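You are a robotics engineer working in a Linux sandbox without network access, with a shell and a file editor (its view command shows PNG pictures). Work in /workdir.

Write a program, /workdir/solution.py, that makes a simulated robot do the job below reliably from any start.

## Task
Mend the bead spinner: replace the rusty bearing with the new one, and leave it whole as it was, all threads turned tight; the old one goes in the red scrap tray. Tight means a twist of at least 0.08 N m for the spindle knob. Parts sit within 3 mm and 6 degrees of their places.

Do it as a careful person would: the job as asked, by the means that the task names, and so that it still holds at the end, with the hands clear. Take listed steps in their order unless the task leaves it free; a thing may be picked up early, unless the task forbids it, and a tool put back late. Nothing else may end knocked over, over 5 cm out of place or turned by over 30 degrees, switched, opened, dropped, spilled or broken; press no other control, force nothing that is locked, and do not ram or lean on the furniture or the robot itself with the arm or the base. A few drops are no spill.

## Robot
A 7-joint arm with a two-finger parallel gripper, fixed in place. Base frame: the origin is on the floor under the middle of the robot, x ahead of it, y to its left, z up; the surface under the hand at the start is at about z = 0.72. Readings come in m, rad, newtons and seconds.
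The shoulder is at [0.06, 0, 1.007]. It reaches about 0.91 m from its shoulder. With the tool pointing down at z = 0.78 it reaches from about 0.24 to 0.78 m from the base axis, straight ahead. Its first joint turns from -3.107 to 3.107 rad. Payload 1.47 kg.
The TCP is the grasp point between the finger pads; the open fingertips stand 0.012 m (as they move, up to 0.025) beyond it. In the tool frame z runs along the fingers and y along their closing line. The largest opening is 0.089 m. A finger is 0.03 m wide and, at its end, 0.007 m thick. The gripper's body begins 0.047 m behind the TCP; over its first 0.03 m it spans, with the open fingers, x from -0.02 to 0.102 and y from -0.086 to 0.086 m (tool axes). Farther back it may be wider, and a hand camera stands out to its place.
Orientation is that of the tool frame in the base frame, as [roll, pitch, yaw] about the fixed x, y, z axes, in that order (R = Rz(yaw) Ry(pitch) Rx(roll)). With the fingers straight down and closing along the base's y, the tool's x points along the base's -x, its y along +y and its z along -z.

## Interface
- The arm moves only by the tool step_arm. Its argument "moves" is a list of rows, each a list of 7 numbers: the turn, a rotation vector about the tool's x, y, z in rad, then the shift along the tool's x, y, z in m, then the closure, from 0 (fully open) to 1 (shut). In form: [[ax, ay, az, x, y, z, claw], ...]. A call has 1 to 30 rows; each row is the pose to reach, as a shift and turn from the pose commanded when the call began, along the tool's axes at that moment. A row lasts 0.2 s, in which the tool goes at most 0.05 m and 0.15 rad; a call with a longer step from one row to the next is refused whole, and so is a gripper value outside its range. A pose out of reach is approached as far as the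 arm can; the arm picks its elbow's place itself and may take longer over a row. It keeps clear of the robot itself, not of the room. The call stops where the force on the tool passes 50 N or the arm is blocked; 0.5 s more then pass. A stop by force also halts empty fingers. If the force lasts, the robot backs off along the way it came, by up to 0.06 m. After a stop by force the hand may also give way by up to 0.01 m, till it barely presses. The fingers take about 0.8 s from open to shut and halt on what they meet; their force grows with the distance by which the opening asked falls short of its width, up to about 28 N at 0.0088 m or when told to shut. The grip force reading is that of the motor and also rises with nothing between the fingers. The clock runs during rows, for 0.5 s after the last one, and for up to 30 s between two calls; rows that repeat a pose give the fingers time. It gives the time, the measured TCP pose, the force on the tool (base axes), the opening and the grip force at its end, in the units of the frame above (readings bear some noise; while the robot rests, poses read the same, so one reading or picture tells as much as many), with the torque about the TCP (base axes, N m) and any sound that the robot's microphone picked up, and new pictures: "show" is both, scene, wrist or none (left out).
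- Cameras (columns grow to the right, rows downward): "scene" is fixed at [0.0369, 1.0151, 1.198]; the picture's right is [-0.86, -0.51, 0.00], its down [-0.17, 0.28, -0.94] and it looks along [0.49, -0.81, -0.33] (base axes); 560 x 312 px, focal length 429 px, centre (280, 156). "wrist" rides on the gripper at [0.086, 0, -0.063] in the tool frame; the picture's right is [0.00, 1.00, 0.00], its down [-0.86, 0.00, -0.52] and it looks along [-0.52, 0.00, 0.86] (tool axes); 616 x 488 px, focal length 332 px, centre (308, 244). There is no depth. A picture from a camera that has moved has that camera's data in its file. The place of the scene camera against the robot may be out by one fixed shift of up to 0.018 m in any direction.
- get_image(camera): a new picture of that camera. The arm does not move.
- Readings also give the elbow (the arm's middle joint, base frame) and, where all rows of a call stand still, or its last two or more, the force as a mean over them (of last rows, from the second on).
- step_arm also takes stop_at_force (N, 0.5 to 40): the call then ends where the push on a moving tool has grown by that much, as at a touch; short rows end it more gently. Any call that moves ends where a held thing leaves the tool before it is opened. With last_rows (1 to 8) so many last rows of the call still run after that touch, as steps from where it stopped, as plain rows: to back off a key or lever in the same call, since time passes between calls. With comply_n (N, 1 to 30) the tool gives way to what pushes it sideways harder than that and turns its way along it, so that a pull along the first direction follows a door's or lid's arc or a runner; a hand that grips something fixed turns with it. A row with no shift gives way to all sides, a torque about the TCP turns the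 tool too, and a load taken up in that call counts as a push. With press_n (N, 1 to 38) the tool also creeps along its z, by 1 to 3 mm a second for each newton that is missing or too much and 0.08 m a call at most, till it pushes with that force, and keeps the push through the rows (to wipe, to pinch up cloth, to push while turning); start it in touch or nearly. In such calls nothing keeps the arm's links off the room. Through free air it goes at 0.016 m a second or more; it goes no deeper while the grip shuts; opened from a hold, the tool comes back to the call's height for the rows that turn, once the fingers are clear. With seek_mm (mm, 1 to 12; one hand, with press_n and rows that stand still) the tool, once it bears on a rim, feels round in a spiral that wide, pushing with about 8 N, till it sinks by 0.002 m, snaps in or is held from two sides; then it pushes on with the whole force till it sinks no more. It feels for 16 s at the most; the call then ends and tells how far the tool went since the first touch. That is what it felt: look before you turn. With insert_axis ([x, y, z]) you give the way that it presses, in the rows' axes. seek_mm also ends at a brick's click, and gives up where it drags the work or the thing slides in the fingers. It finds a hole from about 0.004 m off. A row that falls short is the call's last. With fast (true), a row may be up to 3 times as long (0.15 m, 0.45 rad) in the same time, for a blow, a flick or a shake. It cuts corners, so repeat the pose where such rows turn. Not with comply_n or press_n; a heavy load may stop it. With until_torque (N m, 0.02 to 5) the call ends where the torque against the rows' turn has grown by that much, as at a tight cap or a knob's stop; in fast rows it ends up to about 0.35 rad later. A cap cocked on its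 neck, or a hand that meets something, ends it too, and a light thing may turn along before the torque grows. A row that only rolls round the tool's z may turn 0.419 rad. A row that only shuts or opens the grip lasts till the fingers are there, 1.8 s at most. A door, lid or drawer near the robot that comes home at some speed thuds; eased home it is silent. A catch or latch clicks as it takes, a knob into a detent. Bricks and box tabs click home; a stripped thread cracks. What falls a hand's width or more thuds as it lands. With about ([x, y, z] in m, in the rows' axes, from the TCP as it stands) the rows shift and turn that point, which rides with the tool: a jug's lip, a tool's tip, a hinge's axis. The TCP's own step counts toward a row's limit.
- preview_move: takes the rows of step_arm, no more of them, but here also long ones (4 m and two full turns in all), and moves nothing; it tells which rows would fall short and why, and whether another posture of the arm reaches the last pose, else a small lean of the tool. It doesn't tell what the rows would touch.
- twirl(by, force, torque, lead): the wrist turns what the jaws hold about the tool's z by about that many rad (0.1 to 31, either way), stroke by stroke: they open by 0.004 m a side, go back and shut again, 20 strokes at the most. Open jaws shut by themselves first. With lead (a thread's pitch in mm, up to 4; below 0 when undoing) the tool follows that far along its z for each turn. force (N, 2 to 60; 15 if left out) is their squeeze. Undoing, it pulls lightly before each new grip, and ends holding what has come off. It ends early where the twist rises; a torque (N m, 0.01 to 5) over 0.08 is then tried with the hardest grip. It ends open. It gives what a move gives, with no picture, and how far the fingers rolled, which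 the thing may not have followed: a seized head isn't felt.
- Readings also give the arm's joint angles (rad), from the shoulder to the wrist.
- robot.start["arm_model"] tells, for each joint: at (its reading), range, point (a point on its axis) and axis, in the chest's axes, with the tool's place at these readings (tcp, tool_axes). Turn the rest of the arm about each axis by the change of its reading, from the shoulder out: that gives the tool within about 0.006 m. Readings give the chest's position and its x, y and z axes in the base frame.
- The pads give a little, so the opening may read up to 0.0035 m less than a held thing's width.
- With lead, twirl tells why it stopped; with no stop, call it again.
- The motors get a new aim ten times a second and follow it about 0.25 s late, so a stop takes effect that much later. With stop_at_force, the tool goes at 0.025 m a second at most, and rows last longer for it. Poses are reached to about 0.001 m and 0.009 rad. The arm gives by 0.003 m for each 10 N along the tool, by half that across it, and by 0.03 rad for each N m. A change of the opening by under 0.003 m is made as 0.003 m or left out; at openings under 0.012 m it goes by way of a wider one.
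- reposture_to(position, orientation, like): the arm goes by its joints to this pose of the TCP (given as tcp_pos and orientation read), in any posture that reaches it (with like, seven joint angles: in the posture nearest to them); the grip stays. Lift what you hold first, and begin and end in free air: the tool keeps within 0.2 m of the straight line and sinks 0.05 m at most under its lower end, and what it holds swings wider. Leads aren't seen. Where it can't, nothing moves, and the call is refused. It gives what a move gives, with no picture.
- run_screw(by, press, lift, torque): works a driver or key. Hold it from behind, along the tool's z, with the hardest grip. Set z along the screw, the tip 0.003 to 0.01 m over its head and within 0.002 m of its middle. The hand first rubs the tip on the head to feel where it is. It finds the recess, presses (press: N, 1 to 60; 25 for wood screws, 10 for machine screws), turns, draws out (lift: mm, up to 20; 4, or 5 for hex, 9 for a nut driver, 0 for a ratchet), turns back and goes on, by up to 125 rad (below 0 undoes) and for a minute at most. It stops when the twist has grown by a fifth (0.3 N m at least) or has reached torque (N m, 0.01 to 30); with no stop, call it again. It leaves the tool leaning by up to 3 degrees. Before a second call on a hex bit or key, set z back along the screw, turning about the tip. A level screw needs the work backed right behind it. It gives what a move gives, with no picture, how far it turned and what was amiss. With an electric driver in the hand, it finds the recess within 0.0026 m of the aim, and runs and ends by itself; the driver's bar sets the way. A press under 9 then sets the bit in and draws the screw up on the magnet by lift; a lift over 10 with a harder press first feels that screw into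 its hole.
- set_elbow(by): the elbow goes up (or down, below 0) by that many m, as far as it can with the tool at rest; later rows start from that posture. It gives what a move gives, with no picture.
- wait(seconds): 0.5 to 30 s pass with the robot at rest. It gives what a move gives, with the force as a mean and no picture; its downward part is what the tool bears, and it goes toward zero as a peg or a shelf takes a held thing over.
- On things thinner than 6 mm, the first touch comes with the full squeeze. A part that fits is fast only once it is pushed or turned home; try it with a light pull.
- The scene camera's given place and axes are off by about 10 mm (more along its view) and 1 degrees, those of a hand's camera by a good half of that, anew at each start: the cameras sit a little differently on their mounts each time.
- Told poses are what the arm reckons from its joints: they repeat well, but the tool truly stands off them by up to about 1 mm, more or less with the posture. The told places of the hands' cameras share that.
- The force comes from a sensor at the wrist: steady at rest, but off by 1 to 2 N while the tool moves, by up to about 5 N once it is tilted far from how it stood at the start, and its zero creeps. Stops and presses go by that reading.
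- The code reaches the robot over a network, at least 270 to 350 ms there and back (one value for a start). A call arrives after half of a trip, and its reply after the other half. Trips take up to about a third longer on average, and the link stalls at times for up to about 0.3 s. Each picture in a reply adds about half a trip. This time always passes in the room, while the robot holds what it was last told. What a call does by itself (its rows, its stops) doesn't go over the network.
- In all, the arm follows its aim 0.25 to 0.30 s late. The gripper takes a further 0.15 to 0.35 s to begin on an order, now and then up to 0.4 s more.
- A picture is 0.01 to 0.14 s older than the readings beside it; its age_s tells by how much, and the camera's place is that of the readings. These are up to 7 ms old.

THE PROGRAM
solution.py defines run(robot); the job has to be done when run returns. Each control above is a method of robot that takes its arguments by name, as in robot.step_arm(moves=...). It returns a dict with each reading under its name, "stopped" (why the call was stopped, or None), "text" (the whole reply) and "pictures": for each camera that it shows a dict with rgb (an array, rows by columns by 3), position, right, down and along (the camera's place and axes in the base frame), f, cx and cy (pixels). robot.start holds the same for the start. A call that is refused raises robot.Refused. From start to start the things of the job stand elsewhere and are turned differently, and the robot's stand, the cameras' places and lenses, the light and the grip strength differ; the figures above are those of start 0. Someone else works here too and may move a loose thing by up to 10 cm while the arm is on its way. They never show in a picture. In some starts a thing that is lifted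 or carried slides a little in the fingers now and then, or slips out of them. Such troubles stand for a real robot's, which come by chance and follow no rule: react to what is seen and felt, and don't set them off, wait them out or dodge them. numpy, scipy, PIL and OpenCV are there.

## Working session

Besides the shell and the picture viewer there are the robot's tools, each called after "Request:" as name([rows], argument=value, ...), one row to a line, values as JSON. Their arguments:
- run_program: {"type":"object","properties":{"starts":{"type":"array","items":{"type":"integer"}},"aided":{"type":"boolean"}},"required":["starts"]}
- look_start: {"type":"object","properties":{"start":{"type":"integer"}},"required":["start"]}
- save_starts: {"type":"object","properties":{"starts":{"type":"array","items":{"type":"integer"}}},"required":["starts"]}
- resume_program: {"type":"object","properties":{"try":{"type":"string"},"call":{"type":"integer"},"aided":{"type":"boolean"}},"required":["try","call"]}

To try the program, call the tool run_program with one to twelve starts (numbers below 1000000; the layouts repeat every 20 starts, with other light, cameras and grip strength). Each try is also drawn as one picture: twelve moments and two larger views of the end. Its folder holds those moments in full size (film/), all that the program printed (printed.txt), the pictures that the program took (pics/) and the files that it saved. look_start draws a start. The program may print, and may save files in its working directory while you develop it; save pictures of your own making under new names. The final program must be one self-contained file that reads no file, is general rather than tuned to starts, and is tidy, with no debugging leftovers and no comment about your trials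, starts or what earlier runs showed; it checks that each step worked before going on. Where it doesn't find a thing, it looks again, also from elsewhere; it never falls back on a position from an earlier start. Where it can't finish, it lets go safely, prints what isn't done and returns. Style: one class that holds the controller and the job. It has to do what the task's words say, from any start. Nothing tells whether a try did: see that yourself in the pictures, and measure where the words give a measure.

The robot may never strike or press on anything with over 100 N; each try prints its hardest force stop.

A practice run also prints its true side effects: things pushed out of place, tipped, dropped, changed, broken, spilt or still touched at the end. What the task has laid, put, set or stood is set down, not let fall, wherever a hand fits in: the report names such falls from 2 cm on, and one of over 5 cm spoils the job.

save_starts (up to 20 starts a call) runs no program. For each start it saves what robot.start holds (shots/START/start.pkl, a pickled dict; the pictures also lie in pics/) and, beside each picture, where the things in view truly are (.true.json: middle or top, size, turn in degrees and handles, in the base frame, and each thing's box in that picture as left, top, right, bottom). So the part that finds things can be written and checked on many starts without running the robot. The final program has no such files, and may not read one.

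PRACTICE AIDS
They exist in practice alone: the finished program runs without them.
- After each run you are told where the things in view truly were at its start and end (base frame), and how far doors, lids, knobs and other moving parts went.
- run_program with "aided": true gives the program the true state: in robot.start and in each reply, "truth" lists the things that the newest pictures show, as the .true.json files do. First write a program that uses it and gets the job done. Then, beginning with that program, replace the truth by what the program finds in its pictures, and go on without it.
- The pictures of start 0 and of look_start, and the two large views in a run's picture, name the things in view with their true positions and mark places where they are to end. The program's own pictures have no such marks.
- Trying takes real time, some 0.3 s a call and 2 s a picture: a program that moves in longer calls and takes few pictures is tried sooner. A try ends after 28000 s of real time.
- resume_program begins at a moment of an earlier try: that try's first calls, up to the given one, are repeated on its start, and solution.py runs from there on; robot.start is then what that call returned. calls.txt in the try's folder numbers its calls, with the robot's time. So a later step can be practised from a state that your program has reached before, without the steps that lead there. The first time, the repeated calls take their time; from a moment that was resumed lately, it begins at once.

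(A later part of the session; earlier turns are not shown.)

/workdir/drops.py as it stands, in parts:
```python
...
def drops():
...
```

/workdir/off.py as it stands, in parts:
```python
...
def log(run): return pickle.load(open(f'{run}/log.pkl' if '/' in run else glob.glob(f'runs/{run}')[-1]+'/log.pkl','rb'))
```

```bash
cd /workdir && cat dbg.py && cat off.py && cat drops.py && cat x2.py && cat show.py && ls runs | tail -40
```

```text
# ---------------------------------------------------------------- practice logging
import pickle, time, traceback
np.set_printoptions(precision=4, suppress=True, linewidth=200)
TRUE = {'knob': 'spindle knob', 'sleeve': 'twirl grip', 'bowl': 'spinner bowl', 'old bearing': 'rusty bearing',
        'new bearing': 'new bearing', 'foot': 'spinner foot', 'tray': 'red scrap tray'}
HALF = {'knob': .0085, 'sleeve': .015, 'bowl': .021, 'old bearing': .0055, 'new bearing': .0055, 'foot': .062, 'tray': .012}
class Dbg(SpinnerJob):
    def __init__(s, robot):
        s.log = []; s.T = {}; s.ncall = 0; s.ctx = []; s.fresh = set(); s.rel = None
        super().__init__(robot)
    def p(s, *a): print('%6.1f #%d' % (s.reply['time_s'], s.ncall), ' ' * len(s.ctx), *a, flush=True)
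    def truths(s, reply):
        s.fresh = set()
        for o in reply.get('truth') or []:
            for k, n in TRUE.items():
                if o['name'] == n and 'centre' in o:
                    c = np.array(o['centre']); old = s.T.get(k)
                    if old is not None and k != s.held and np.linalg.norm(c - old[0]) > .0025: s.p('!! TRUE', k, 'moved', old[0], '->', c, 'tilt', o.get('tilt'), 'yaw', o.get('yaw'))
                    s.T[k] = (c, o.get('tilt'), o.get('yaw')); s.fresh.add(k)
        if s.held in s.fresh and (s.holding(s.held) or s.rel is None or s.rel[0] is not None):
            c, tilt, yaw = s.T[s.held]; rel = s.rot.T @ (c - HALF[s.held] * UP - s.pos) - s.hold
            if s.rel is None or s.rel[0] is None or np.linalg.norm(rel - s.rel[0]) > .0016 or abs(tilt - s.rel[1]) > 1.5:
                s.p('HOLD' if s.rel is None else '!! HOLD', s.held, 'true-believed', (rel * 1000).round(1), 'tilt', tilt, 'z', c[2], 'w', s.width); s.rel = (rel if s.holding(s.held) else None, tilt)
        if not s.held: s.rel = None
    def note(s, reply):
        super().note(reply); s.ncall += 1; s.truths(reply)
        snd = [l for l in reply.get('text', '').split('\n') if 'sound' in l or 'heard' in l]
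        if snd: s.p('!! SOUND', snd)
        if s.stopped: s.p('stop', s.stopped[:70], 'z', s.pos[2].round(4), 'F', reply['ft_force'])
        if 'fingers rolled' in reply: s.p('rolled', reply['fingers rolled'], 'z', s.pos[2], 'w', s.width, 'T', reply['torque'])
    def look(s):
        d = s.robot.get_image(camera='wrist'); s.ncall += 1; s.truths(d); pic = d['pictures']['wrist']
        s.log.append(dict(name='/'.join(s.ctx[-2:]), pic=pic, p=s.pos, R=s.rot, w=s.width, T=dict(s.T), held=s.held, hold=s.hold, stack=list(s.stack),
                          places=dict(s.places), eye=s.eye, gaze=s.gaze, level=s.level, q=s.reply['joint angles'], t=s.reply['time_s'], pegs=list(s.pegs), mat=s.mat and vars(s.mat)))
        return s.develop(pic)
    def detect(s, view, name, centre, span):
        t = time.process_time(); r = super().detect(view, name, centre, span)
        s.p('pic', len(s.log) - 1, 'detect', name, span, r, '' if r is None or name not in s.T else 'err %s' % ((r - s.T[name][0] + HALF[name] * UP) * 1000).round(1), 'cpu %.1f' % (time.process_time() - t), 'q', np.round(s.reply['joint angles'], 1))
        return r
def _wrap(n):
    def f(s, *a, **k):
        lab = n + ''.join(' ' + x for x in a if isinstance(x, str)); s.p('>', lab); s.ctx.append(lab)
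        try: r = getattr(SpinnerJob, n)(s, *a, **k)
        finally: s.ctx.pop()
        if isinstance(r, (bool, np.bool_, tuple)) and (n in ('calibrate', 'tighten', 'rest_height') or not r): s.p('<', lab, r, 'w', s.width, 'T', s.reply['torque'])
        if n == 'touch_mat': s.p('felt', r, 'seen', a[0][2])
        if n == 'calibrate': s.p('eye', s.eye, 'level', s.level, 'pegs', np.ravel(s.pegs))
        return r
    setattr(Dbg, n, f)
for _n in 'find_board calibrate search draw_off pick_up park discard thread_on screw_on tighten rest_height clamp comes_free touch_mat'.split():
    if hasattr(SpinnerJob, _n): _wrap(_n)
def run(robot):
    j = Dbg(robot)
    try: j.run()
    except Exception: traceback.print_exc(); print(traceback.format_exc())
    finally:
        j.look(); j.p('END', {k: (v[0].tolist(), v[1], v[2]) for k, v in j.T.items()})
        pickle.dump(j.log, open('log.pkl', 'wb'))
import pickle,importlib.util,numpy as np,cv2,time,glob
from main import *
np.set_printoptions(precision=4,suppress=True,linewidth=200)
def job(start=None):
    st=start or dict(tcp_pos=[0,0,1],orientation=[3.14,0,3.14],grip_width=.0889)
    return SpinnerJob(Record(start=st))
def at(j,e,state=True):
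    j.pos,j.rot,j.width=e['p'],e['R'],e['w']
    if state and 'eye' in e:
        j.eye,j.gaze,j.level,j.held,j.hold,j.stack,j.places,j.pegs=e['eye'],e['gaze'],e['level'],e['held'],e['hold'],list(e['stack']),dict(e['places']),e['pegs']
        j.mat=e['mat'] and Record(**e['mat'])
    return j.develop(e['pic'])
def log(run): return pickle.load(open(f'{run}/log.pkl' if '/' in run else glob.glob(f'runs/{run}')[-1]+'/log.pkl','rb'))
from off import *
def drops():
    out=[]
    for r in sorted(glob.glob('runs/018_*')):
        L=log(r)
        for i,e in enumerate(L):
            if 'raw' in e and i+3<len(L) and all(L[i+k]['name']==e['name'] and 'raw' not in L[i+k] for k in (1,2,3)):
                name=e['name'].split('drop ')[-1]
                out.append((r[9:],i,name,L[i:i+4]))
    return out
if __name__=='__main__':
    import sys
    ims=[]; j=job()
    for r,i,name,es in drops():
        if name not in sys.argv[1].split(','): continue
        c,t,y=es[-1]['T'][name]
        if t<3 and abs(c[2]-.753)<.003 and len(sys.argv)<3: continue
        row=[]
        for e in es:
            v=at(j,e); x,yy=j.project(v,c[None])[0].astype(int); h=40 if name!='bowl' else 100
            im=cv2.copyMakeBorder(e['pic']['rgb'][:,:,::-1],h,h,h,h,0)[yy:yy+2*h,x:x+2*h]
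            im=cv2.resize(im,(200,200),interpolation=cv2.INTER_CUBIC); row.append(im)
        cv2.putText(row[0],f'{r} {i} t{t}',(2,14),0,.5,(0,255,255),1); ims.append(np.hstack(row))
    while len(ims)%2: ims.append(ims[0]*0)
    cv2.imwrite('v/a.png',np.vstack([np.hstack(ims[k:k+2]) for k in range(0,len(ims),2)]))

class X(Dbg):
    def p(s, *a):
        line = '%6.1f #%d ' % (s.reply['time_s'], s.ncall) + ' '.join(map(str, a))
        open('full.txt', 'a').write(line + '\n')
        if a and a[0] == 'X': print(line[2:], flush=True)
    def truths(s, reply):
        super().truths(reply)
        if reply.get('truth'): s.raw = reply['truth']
    def drop(s, name, rng):
        from_spindle = name in s.stack
        if not (s.draw_off(name) if from_spindle else s.pick_up(name)): return True
        tilt = rng.uniform(-1, 1) * (.15 if name == 'bowl' else .6)
        if from_spindle:
            goal = s.places['foot'] + ([.01, .2, 0] if name == 'old bearing' else [rng.uniform(-.05, .03), -.2, 0])
            d = (goal - s.pos) * [1, 1, 0]; d /= np.linalg.norm(d); how = rng.uniform(.01, .09)
            pos = s.pos + d * how + .005 * UP
        else:
            how = rng.uniform(.02, .13); pos = s.pos + how * UP
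            s.move(pos)
        if THINGS[name].lean: tilt = -abs(tilt)
        rot = s.rot @ Rotation.from_euler('y', -tilt).as_matrix()
        s.move(pos + s.rot @ s.hold - rot @ s.hold, rot)
        s.jaws(THINGS[name].width + .006); s.held = None; s.places.pop(name, None)
        s.claw = 0.; s.move(np.r_[s.pos[:2], s.level + .2], step=.02)
        s.ctx.append('drop ' + name)
        s.overview(s.mat.middle); s.log[-1]['raw'] = s.raw
        c, t, yaw = s.T[name]; seen = name in s.fresh
        s.p('X', name, 'S' if from_spindle else 'M', 'how %.3f tilt %.2f ->' % (how, tilt), ((c - s.places['foot']) * 1000).round(), t, 'pic', len(s.log) - 1, '' if seen else 'UNSEEN')
        if seen and .27 < np.linalg.norm(c[:2]) < .75 and c[2] > .7:
            for yaw, lean in ((s.bearing_of(c) - .3, 0.), (-.95, -.45), (-1.7, 0.)):
                rot = s.attitude(yaw, lean); s.move(s.vantage(np.r_[c[:2], s.level + .01], rot, .27 if not lean else .25), rot, rest=2); s.look()
        s.ctx.pop()
        base = c - HALF[name] * UP
        if np.linalg.norm((c - s.places['foot'])[:2]) < .003 and t < 5: s.stack.append(name); return True
        s.places[name] = np.r_[c[:2], s.level]
        return seen and t < 3 and abs(base[2] - s.level) < .005 and s.inside_mat(base) > .01
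def run(robot):
    j = X(robot); rng = np.random.default_rng(int(robot.start['tcp_pos'][0] * 1e4))
    try:
        j.survey()
        for name in ('knob', 'sleeve', 'bowl', 'old bearing', 'new bearing'):
            for k in range(1 if name == 'sleeve' else 3):
                try:
                    if not j.drop(name, rng): break
                except RuntimeError as e: j.p('X', name, e); break
            if name in j.stack: j.transfer(name, j.park)
    except Exception: print(traceback.format_exc()[-400:])
    finally:
        j.look(); pickle.dump(j.log, open('log.pkl', 'wb'))
import pickle,sys,cv2,numpy as np
run=sys.argv[1]; L=pickle.load(open(f'{run}/log.pkl','rb'))
idx=[int(a) for a in sys.argv[2].split(',')] if len(sys.argv)>2 and sys.argv[2]!='all' else range(len(L))
nc=int(sys.argv[3]) if len(sys.argv)>3 else 3
ims=[]
for i in idx:
    im=np.ascontiguousarray(L[i]['pic']['rgb'][:,:,::-1]); 
    if im.shape[0]!=488: im=cv2.copyMakeBorder(im,0,488-im.shape[0],0,616-im.shape[1],cv2.BORDER_CONSTANT)
    cv2.putText(im,f"{i} {L[i]['name']}",(5,20),0,0.6,(0,255,255),2); ims.append(im)
while len(ims)%nc: ims.append(ims[0]*0)
cv2.imwrite('v/a.png',np.vstack([np.hstack(ims[r:r+nc]) for r in range(0,len(ims),nc)]))
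013_start6
014_start1
014_start12
014_start3
014_start6
015_start1
016_start0
016_start1
016_start10
016_start11
016_start12
016_start2
016_start3
016_start4
016_start5
016_start7
016_start8
016_start9
017_start0
017_start1
017_start11
017_start12
017_start2
017_start3
017_start4
017_start5
017_start6
017_start7
017_start8
017_start9
018_start13
018_start14
018_start15
018_start16
018_start17
018_start19
018_start2
018_start4
018_start5
018_start8
```

```bash
cd /workdir && cp main.py solution.py && python3 - <<'E'
from off import *
L=log('016_start0')
for i,e in enumerate(L): print(i,e['name'],round(e['t']),end=' | ')
E
python3 show.py runs/016_start0 0,7,9,10,16,20 3
```

```text
0 find_board 4 | 1 calibrate 8 | 2 calibrate 12 | 3 calibrate 14 | 4 calibrate 18 | 5 calibrate 22 | 6 calibrate 24 | 7  43 | 8 search foot tray new bearing 46 | 9 draw_off knob 52 | 10 draw_off knob 137 | 11 draw_off knob 213 | 12 draw_off sleeve 293 | 13 draw_off bowl 322 | 14 draw_off old bearing 356 | 15 discard old bearing 377 | 16 discard old bearing 394 | 17 pick_up new bearing 399 | 18 pick_up new bearing 406 | 19 thread_on new bearing 423 | 20 pick_up bowl 442 | 21 thread_on bowl 459 | 22 pick_up sleeve 478 | 23 thread_on sleeve 495 | 24 thread_on sleeve 503 | 25 thread_on sleeve 512 | 26 thread_on sleeve 521 | 27 thread_on sleeve 530 | 28 pick_up knob 547 | 29 screw_on knob/thread_on knob 564 | 30 screw_on knob/thread_on knob 571 | 31 screw_on knob/thread_on knob 579 | 32 screw_on knob/thread_on knob 587 | 33 screw_on knob/thread_on knob 595 | 34 screw_on knob/thread_on knob 603 | 35 screw_on knob/thread_on knob 611 | 36 screw_on knob/thread_on knob 619 | 37 screw_on knob/thread_on knob 627 | 38 pick_up knob 646 | 39 screw_on knob/thread_on knob 663 | 40 screw_on knob 739 | 41 screw_on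 knob 821 | 42  835 | 
```

View /workdir/v/a.png

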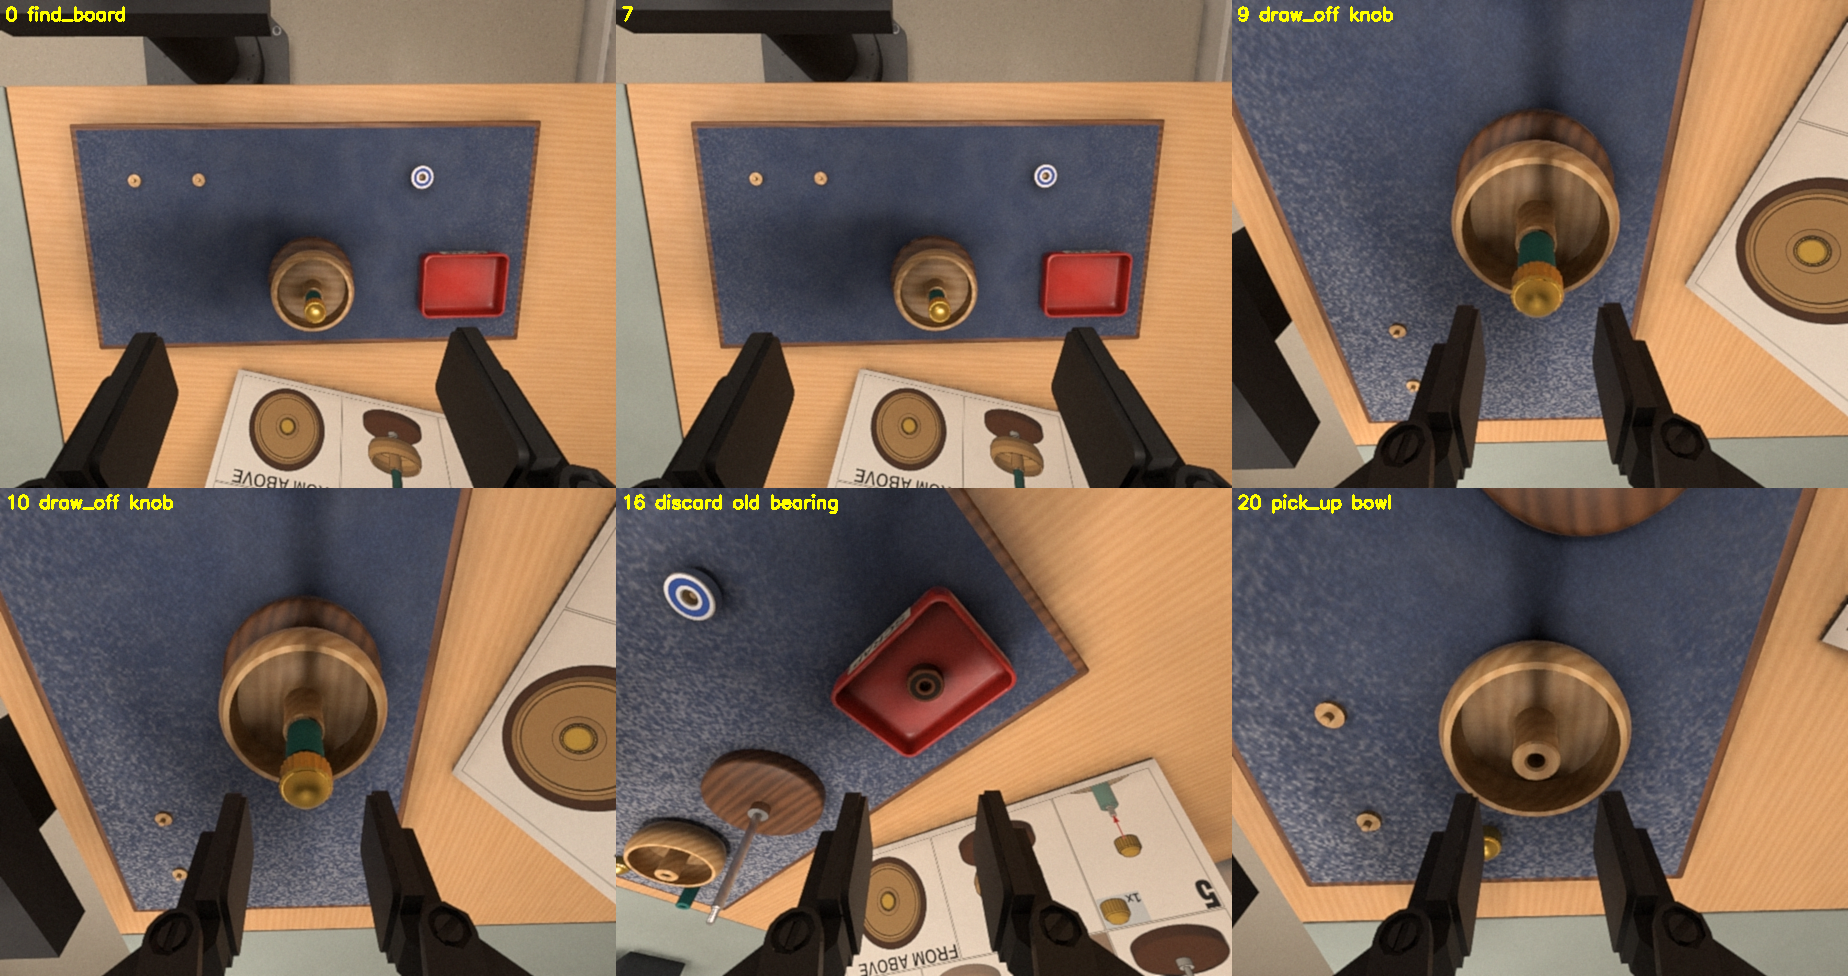

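```bash
cd /workdir && python3 drops.py "knob,sleeve" && cp v/a.png v/b.png && python3 drops.py "old bearing,new bearing" && python3 - <<'E'
from drops import *
for r,i,n,es in drops():
    c,t,y=es[-1]['T'][n]; print(r,i,n,((c-es[-1]['places']['foot'])*1000).round(),t,y,es[-1]['stack'])
print([o for o in drops()[0][3][0]['raw']][:2])
E
```

```text
start13 13 knob [ -25. -111.    8.] 180 -10.0 ['old bearing', 'bowl', 'sleeve']
start13 18 sleeve [ -3. -27.  81.] 71 -108.0 ['old bearing', 'bowl']
start13 23 bowl [-23. -60.  34.] 26 -77.0 ['old bearing']
start13 31 new bearing [-130.  142.    9.] 0 -98.0 []
start13 38 new bearing [-129.  136.   12.] 33 -79.0 []
start14 15 sleeve [ -3. -28.  76.] 64 -53.0 ['old bearing', 'bowl']
start14 20 bowl [   7. -117.   21.] 180 11.0 ['old bearing']
start14 25 old bearing [164. 110. -10.] 90 153.0 []
start14 31 new bearing [-125.  122.    8.] 10 152.0 []
start15 12 knob [  14. -163.    8.] 0 -70.0 ['old bearing', 'bowl', 'sleeve']
start15 17 knob [ -13. -181.    8.] 180 -43.0 ['old bearing', 'bowl', 'sleeve']
start15 22 sleeve [  55. -180.    9.] 90 120.0 ['old bearing', 'bowl']
start15 27 bowl [-18. -92.  28.] 12 -87.0 ['old bearing']
start15 32 old bearing [-17. 125.   5.] 0 -101.0 []
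start15 42 new bearing [-130.  142.    9.] 0 -102.0 []
start15 48 new bearing [-130.  141.    9.] 0 -97.0 []
start15 54 new bearing [-130.  141.    9.] 0 -78.0 []
start16 12 knob [ -5. -21.  53.] 0 -71.0 ['old bearing', 'bowl', 'sleeve']
start16 17 sleeve [ 63. -57.   8.] 90 -113.0 ['old bearing', 'bowl']
start16 22 bowl [  16. -109.   20.] 180 95.0 ['old bearing']
start16 27 old bearing [156.  85. -11.] 90 -179.0 []
start16 33 new bearing [-98. 152.   4.] 180 -34.0 []
start17 12 knob [ -0. -21.  56.] 143 39.0 ['old bearing', 'bowl', 'sleeve']
start17 17 sleeve [ -7. -75.   9.] 90 -15.0 ['old bearing', 'bowl']
start17 22 bowl [ 10. -63.  35.] 28 -85.0 ['old bearing']
start17 27 old bearing [ 11. 131.   5.] 180 127.0 []
start17 33 new bearing [-128.  141.    9.] 0 -98.0 []
start17 40 new bearing [-130.  141.    9.] 0 -83.0 []
start17 46 new bearing [-131.  141.    9.] 0 -86.0 []
start19 12 knob [  6. -66.  11.] 90 8.0 ['old bearing', 'bowl', 'sleeve']
start19 17 sleeve [  3. -27.  63.] 33 -91.0 ['old bearing', 'bowl']
start19 22 bowl [ 52. -37.  34.] 25 -105.0 ['old bearing']
start19 27 old bearing [ 51. 123.   5.] 180 143.0 []
start19 33 new bearing [-141.  152.   14.] 90 -137.0 []
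start2 12 knob [   0. -109.    7.] 180 -152.0 ['old bearing', 'bowl', 'sleeve']
start2 17 sleeve [ 13. -83.   8.] 90 130.0 ['old bearing', 'bowl']
start2 22 bowl [  27. -107.   32.] 23 -88.0 ['old bearing']
start2 30 new bearing [-157.  164.    4.] 180 -173.0 []
start4 12 knob [ -1. -98.   8.] 0 -89.0 ['old bearing', 'bowl', 'sleeve']
start4 17 knob [   1. -100.    8.] 0 -70.0 ['old bearing', 'bowl', 'sleeve']
start4 22 knob [  31. -133.   10.] 127 173.0 ['old bearing', 'bowl', 'sleeve']
start4 27 sleeve [ -0. -23.  61.] 0 -89.0 ['old bearing', 'bowl']
start4 32 bowl [ -34. -133.   21.] 180 0.0 ['old bearing']
start4 37 old bearing [-35. 122.   5.] 0 -117.0 []
start4 47 new bearing [-129.  140.    9.] 0 -99.0 []
start4 53 new bearing [-129.  141.    9.] 0 -84.0 []
start4 59 new bearing [-134.  142.   12.] 30 -89.0 []
start5 12 knob [ -9. -92.   7.] 0 -82.0 ['old bearing', 'bowl', 'sleeve']
start5 19 sleeve [  -8. -173.    8.] 90 177.0 ['old bearing', 'bowl']
start5 24 bowl [  -7. -127.   21.] 171 68.0 ['old bearing']
start5 29 old bearing [-42. 109.   4.] 0 -109.0 []
start5 35 old bearing [-47. 120.   4.] 0 -96.0 []
start5 41 old bearing [-50. 117.   4.] 0 -89.0 []
start5 47 new bearing [-131.  148.   11.] 34 -51.0 []
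start8 12 knob [  13. -156.    8.] 0 -68.0 ['old bearing', 'bowl', 'sleeve']
start8 17 knob [  76. -135.    8.] 0 -43.0 ['old bearing', 'bowl', 'sleeve']
start8 22 knob [  45. -162.    8.] 180 -66.0 ['old bearing', 'bowl', 'sleeve']
start8 27 sleeve [ -0. -20.  61.] 0 -83.0 ['old bearing', 'bowl']
start8 32 bowl [  16. -104.   22.] 171 -163.0 ['old bearing']
start8 37 old bearing [-22.  91.   5.] 180 -174.0 []
start8 44 new bearing [-149.  177.    5.] 180 168.0 []
[{'name': 'new bearing', 'centre': [0.355, 0.404, 0.753], 'size': [0.028, 0.028, 0.011], 'yaw': -90.0, 'tilt': 0, 'foot_top_z': [0.748, 0.759]}, {'name': 'spinner bowl', 'centre': [0.485, 0.264, 0.806], 'size': [0.096, 0.096, 0.042], 'yaw': -90.0, 'tilt': 0, 'foot_top_z': [0.785, 0.827]}]
```

View /workdir/v/b.png

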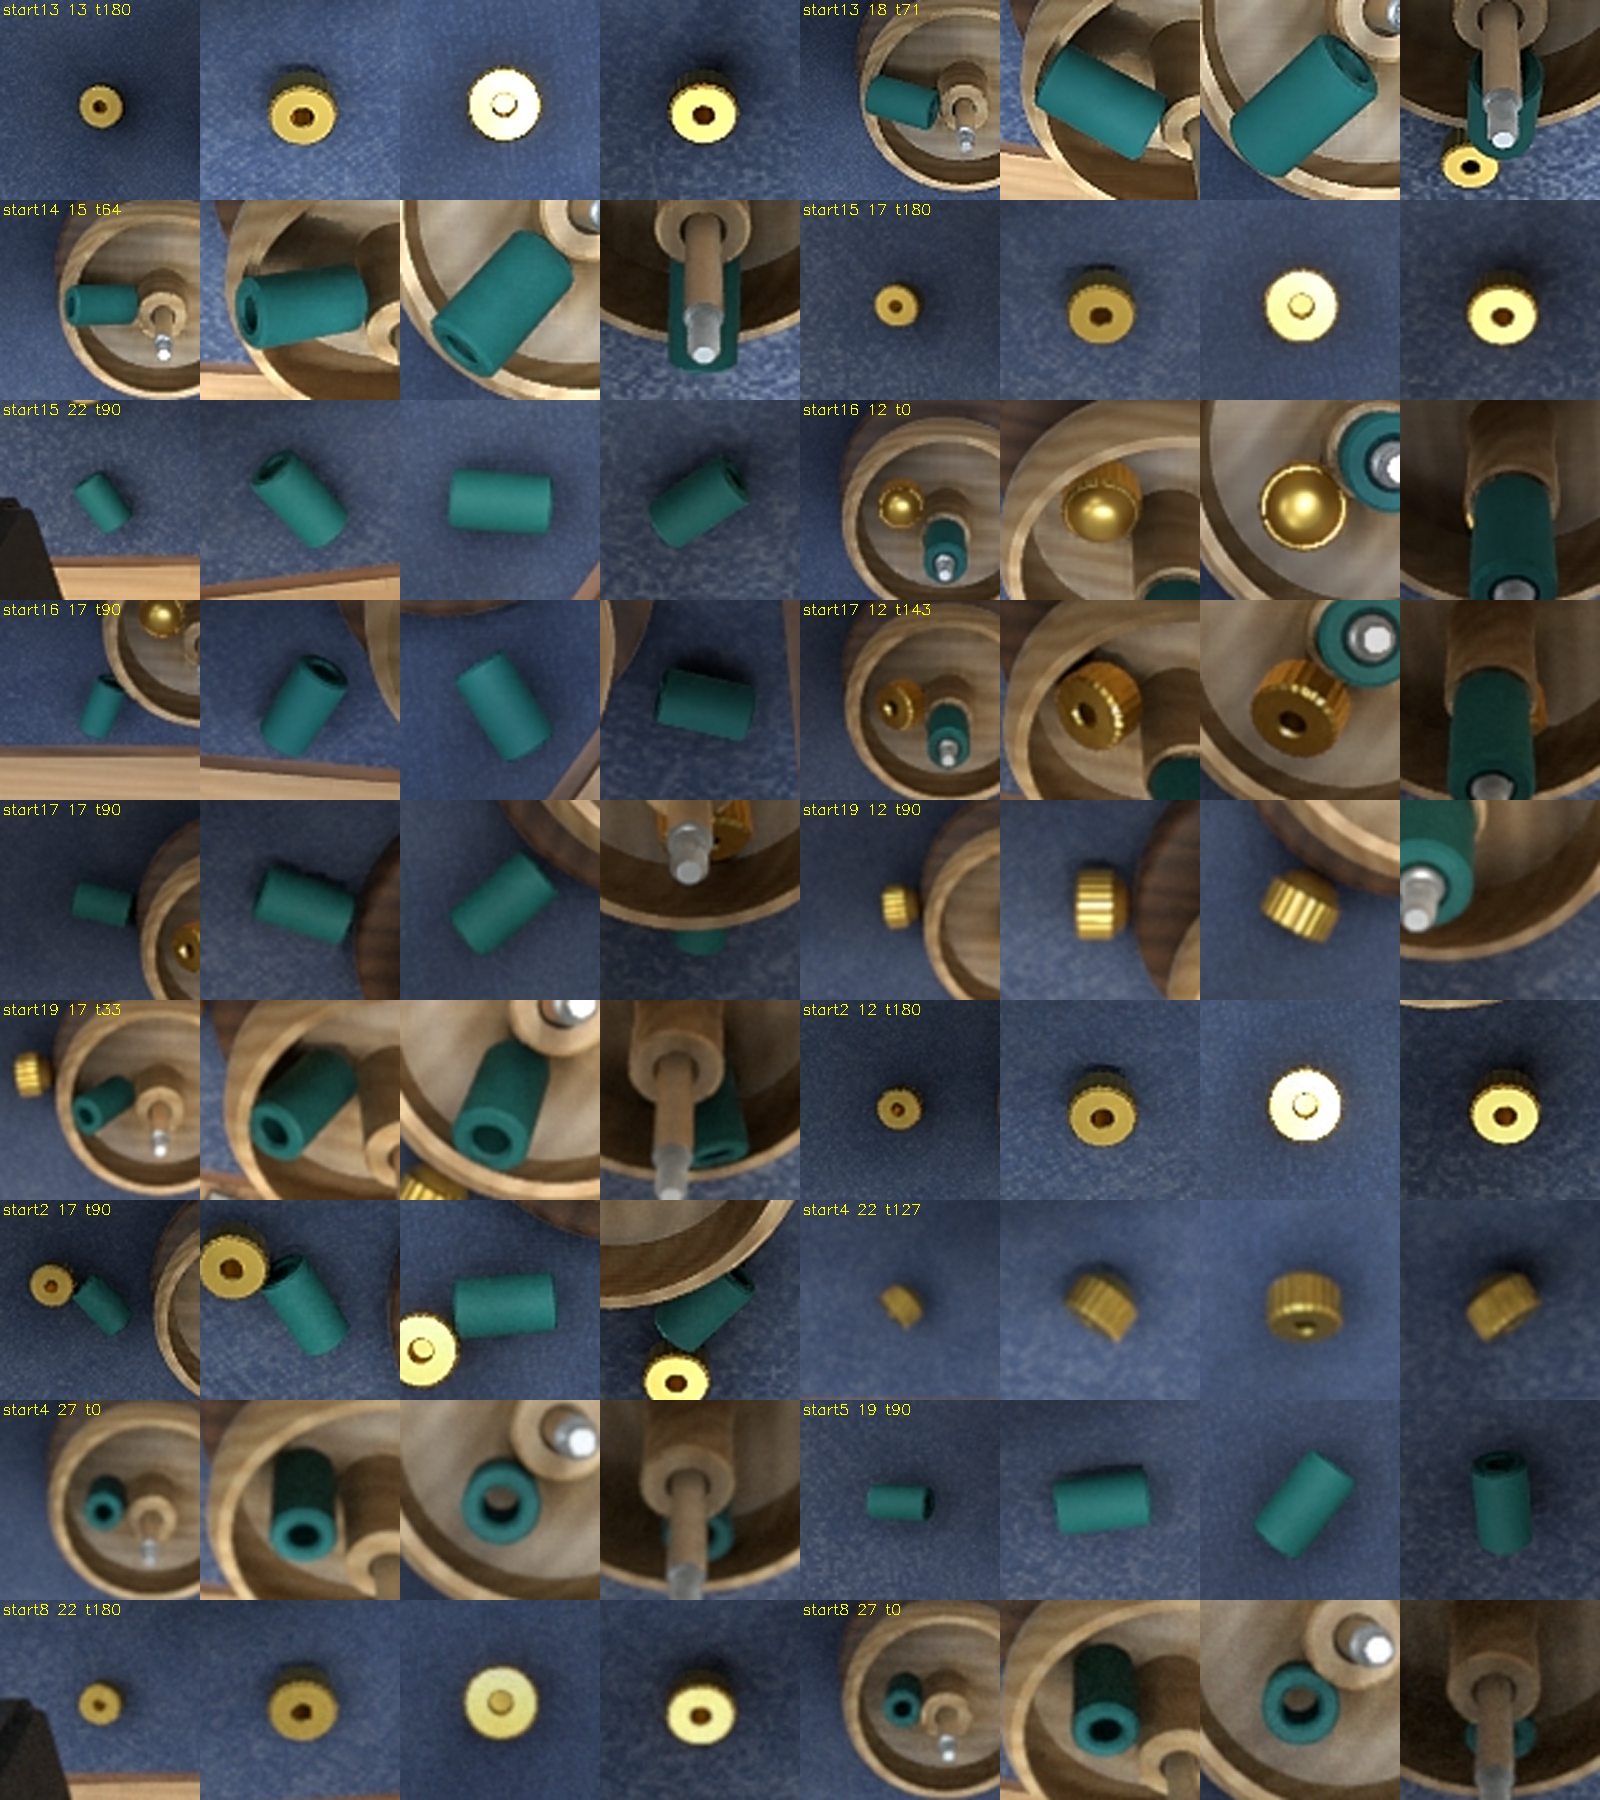

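View /workdir/v/a.png

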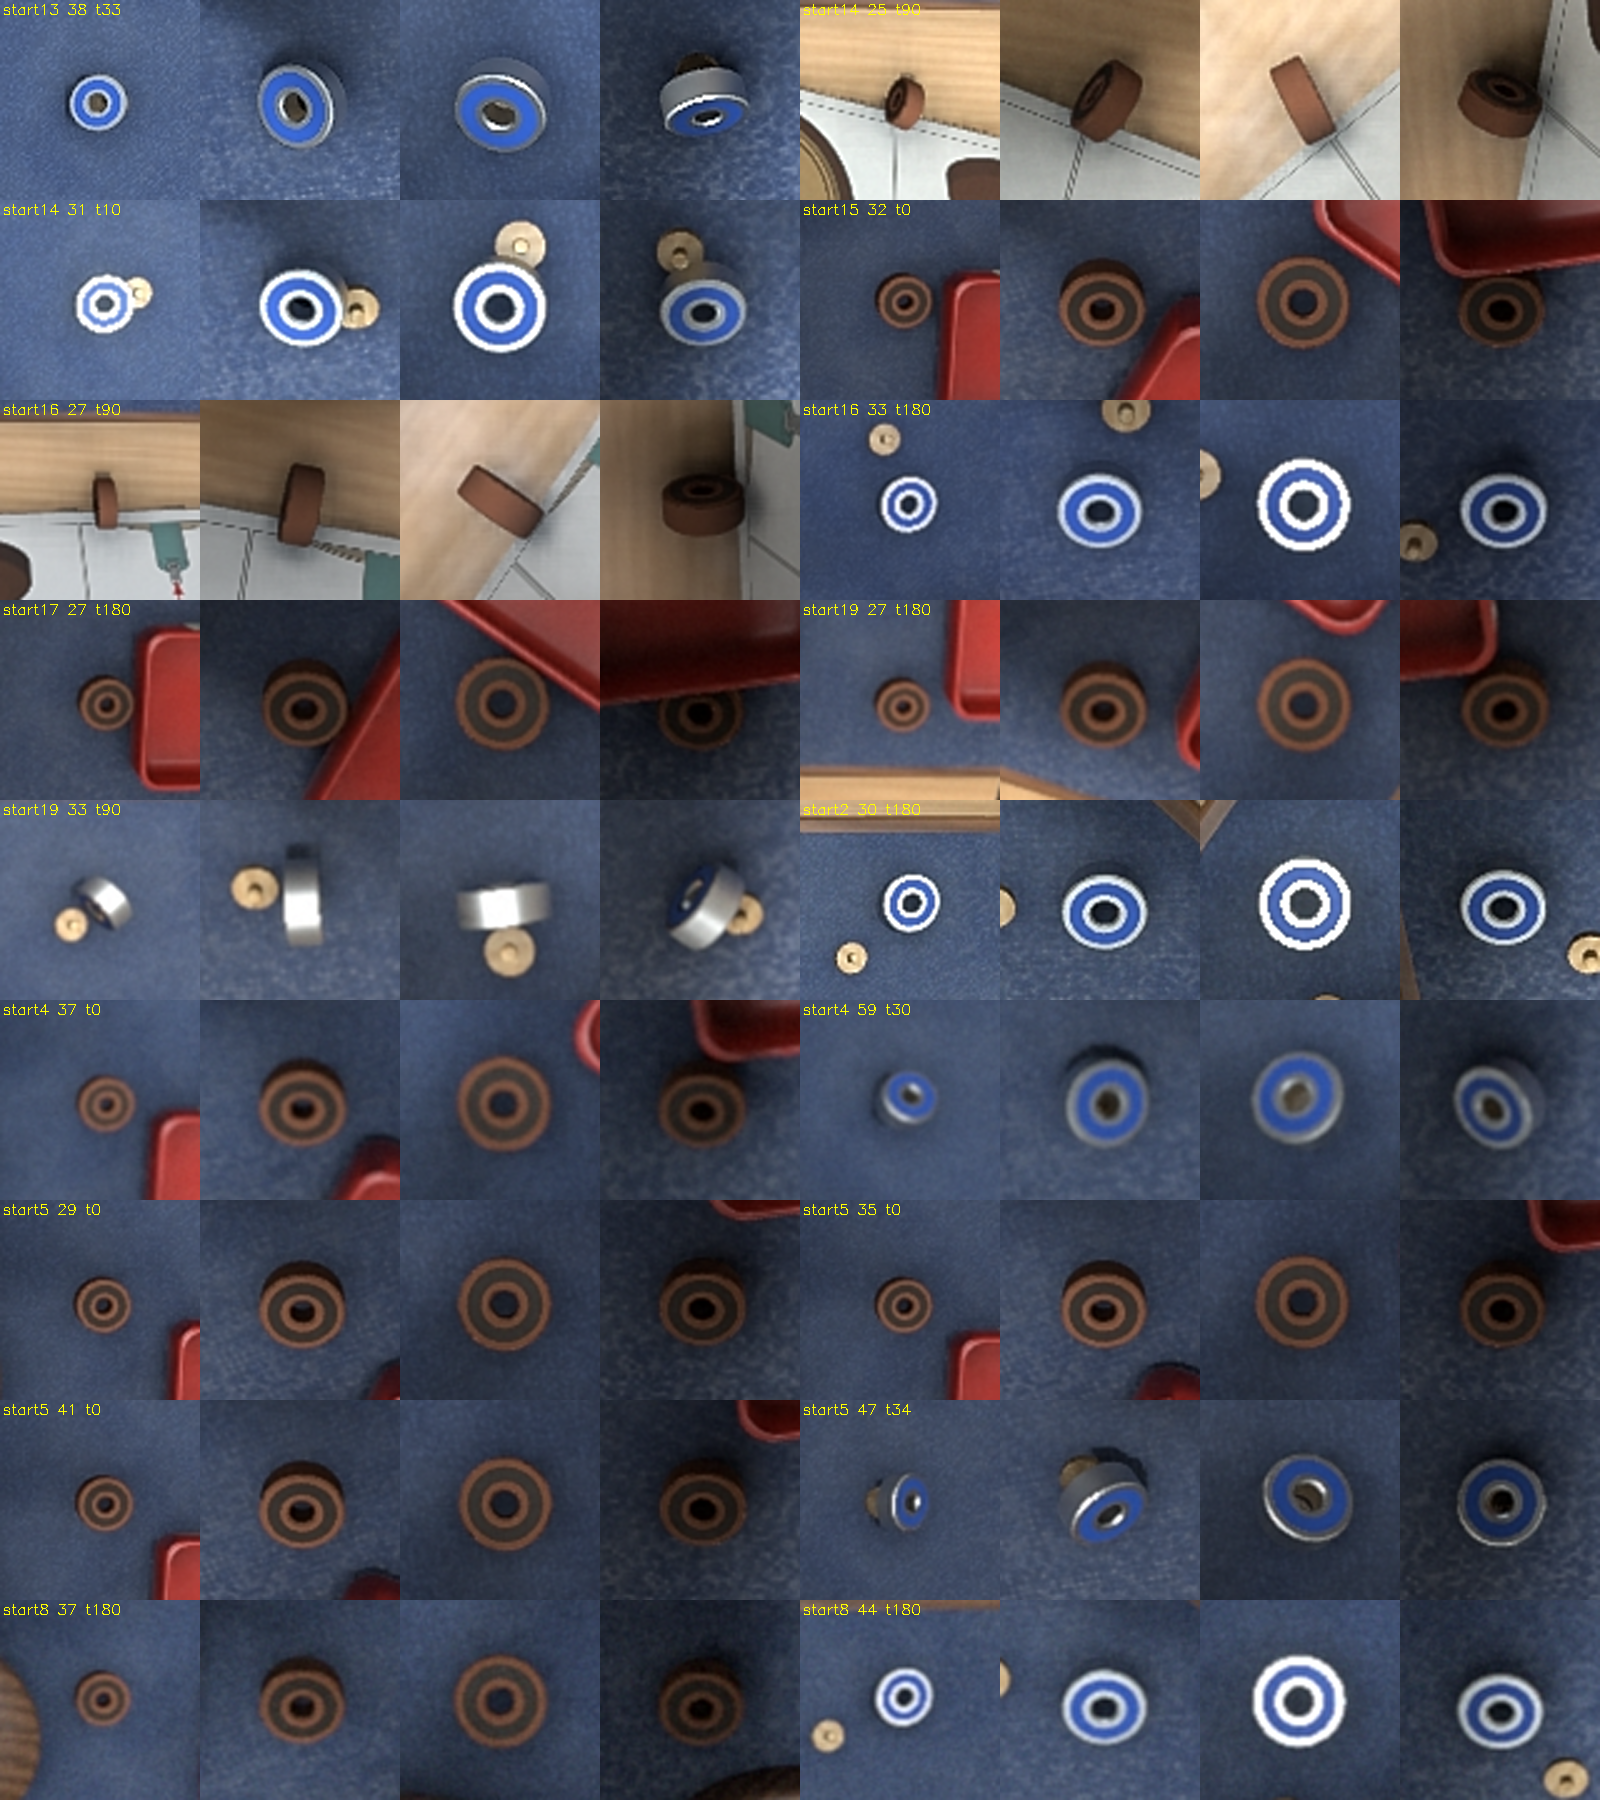

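```bash
cd /workdir && for r in runs/016_start*; do echo -n "$r: "; grep -E "rolled|tighten" $r/printed.txt | sed -E 's/ +/ /g' | awk '{ if ($3=="rolled") printf "%s ", $4; else if ($3=="<") printf "[%s %s] ", $5, $NF }'; echo; done; grep -h "stop " runs/016_start*/printed.txt | sed -E 's/.*stop //; s/ z [0-9.]+ F.*//' | sed -E 's/[0-9.]+/N/g' | sort | uniq -c; cat x1.py | head -70
```

```text
runs/016_start0: -14.329 -14.312 -11.694 19.373 18.047 [True 0.16]] 
runs/016_start1: -14.137 -14.137 -10.996 20.246 17.331 [True 0.18]] 
runs/016_start10: -14.137 -14.137 -10.996 19.548 17.767 [True 0.18]] 
runs/016_start11: -14.137 -17.279 -7.854 
runs/016_start12: -14.504 -14.835 -8.552 
runs/016_start2: -14.504 -15.01 -8.727 19.373 18.064 [True 0.23]] 
runs/016_start3: -14.137 -17.453 -8.029 19.722 17.942 [True 0.16]] 
runs/016_start4: -14.137 -17.279 -7.854 19.373 18.204 [True 0.21]] 
runs/016_start5: -14.137 -17.279 -7.854 19.548 17.767 [True 0.2]] 
runs/016_start7: -14.329 -14.486 -11.868 19.373 18.047 [True 0.15]] 
runs/016_start8: -14.329 -17.453 -8.552 
runs/016_start9: -14.329 -14.835 -8.552 19.548 17.767 [True 0.16]] 
     12 it has come off its thread and is still held
     25 stopped in row N: the force on the tool changed by as much as was ask
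    203 stopped in row N: the force on the tool changed by as much as was aske
      2 stopped in row N: the held thing left the tool; the commanded pose is 
      9 the twist at the wrist rose to the torque asked for

class X(Dbg):
    quiet = False
    def p(s, *a):
        line = '%6.1f #%d ' % (s.reply['time_s'], s.ncall) + ' '.join(map(str, a))
        open('full.txt', 'a').write(line + '\n')
        if a and a[0] == 'X': print(line[2:], flush=True)
    def relt(s, name):
        c, tilt, yaw = s.T[name]; return (s.rot.T @ (c - HALF[name] * UP - s.pos) - s.hold) * 1000
    def insertion(s, name, trials):
        rest = THINGS[name].seat + (.006 if name == 'knob' else 0)
        def pose_for(foot):
            rot = s.best_attitude(name, foot + rest * UP)
            return foot + (SPINDLE_HEIGHT + 0.018) * UP - rot @ s.hold, rot
        for method, off in trials:
            s.close_in('foot', pose_for)
            if not s.holding(name): s.p('X', 'lost', name); return False
            f0 = s.T['foot'][0].copy(); t0 = s.reply['time_s']
            hover, rot = pose_for(s.places['foot'] + [off[0] / 1000, off[1] / 1000, 0])
            end = hover - (SPINDLE_HEIGHT + 0.018 - rest) * UP
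            s.move(hover - .004 * UP, rot); s.move(hover - .012 * UP, rot, step=.004)
            out = []
            for k in range(3):
                s.feel(end - .004 * UP, rot, force=4., step=.002 if s.pos[2] - end[2] < .02 else .004) if k == 0 else s.feel(np.r_[s.pos[:2], end[2] - .004], rot, force=4., step=.002 if s.pos[2] - end[2] < .02 else .004)
                out.append('f%.1f' % ((s.pos[2] - end[2]) * 1000))
                if s.pos[2] < end[2] + .002 or k == 2: break
                ax = (s.rot.T @ -UP).tolist()
                try:
                    if method == 'seek': s.send([np.zeros(6)] * 3, press_n=6, seek_mm=4, insert_axis=ax)
                    elif method == 'comp': s.send([np.zeros(6)] * 10, press_n=6, comply_n=1, insert_axis=ax)
                except s.robot.Refused as e: s.p('X', 'refused', e); break
                s.p('TEXT', s.reply['text'])
                out.append('%s%.1f%s F%s tilt%.1f [%s]' % (method[0].upper(), (s.pos[2] - end[2]) * 1000, ((s.pos - hover)[:2] * 1000).round(1), s.reply['ft_force'], np.degrees(Rotation.from_matrix(rot.T @ s.rot).magnitude()), (s.stopped or '')[:60]))
                if s.pos[2] < end[2] + .002: break
            s.p('X', name, method, off, ' '.join(out), 'F', s.reply['ft_force'][:2], 'foot', ((s.T['foot'][0] - f0) * 1000)[:2].round(), 'rel', s.relt(name).round(1), 'dt %.0f' % (s.reply['time_s'] - t0))
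            s.move(np.r_[s.pos[:2], hover[2]], step=.006)
        return True
    def insertions(s, method):
        s.survey()
        offs = [(0, 0), (1.5, 0), (0, 2), (-3, 0), (2.5, -2.5)]
        for name in ('knob', 'sleeve', 'bowl', 'old bearing'):
            for _ in range(4):
                if (s.draw_off(name) if name in s.stack else s.pick_up(name)): break
            s.places.pop(name)
            ok = s.insertion(name, [(method, o) for o in offs])
            s.places[name] = s.places['foot']
            if not ok: return
            s.park(name)
    def carries(s):
        s.survey()
        for n in ('knob', 'sleeve'): s.transfer(n, s.park)
        names = ['knob', 'sleeve']; home = {n: s.places[n].copy() for n in names}
        for k in range(20):
            name = ('knob', 'sleeve')[k % 2]; fast = (k // 2) % 2 == 0
            if name not in names: continue
            c, tilt, yaw = s.T[name]
            if tilt > 10:
                s.p('X', name, 'lies', c, tilt, yaw); names.remove(name); s.overview(s.mat.middle); continue
            s.places[name] = np.r_[c[:2], s.level]
            try:
                if not s.pick_up(name): s.p('X', name, 'pick failed', s.T[name]); continue
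            except RuntimeError as e: s.p('X', name, e, s.T[name]); names.remove(name); continue
            out = [s.relt(name).round()]; s.look()
            top = np.r_[s.pos[:2], s.level + .17]; v = .02 if fast else .005
            for goal, st in ((top, v), (top + [-.03, -.1, 0], 1.5 * v), (np.r_[home[name][:2], top[2]], 1.5 * v)):
                ok = s.move(goal, step=st); out.append(s.relt(name).round())
                if not ok: out.append(s.stopped[:18]); break
            s.look()
            s.p('X', name, 'fast' if fast else 'slow', *out, '' if s.holding(name) else ('LOST', s.T[name]))
            if s.holding(name): s.lower(name, home[name], s.rot)
```

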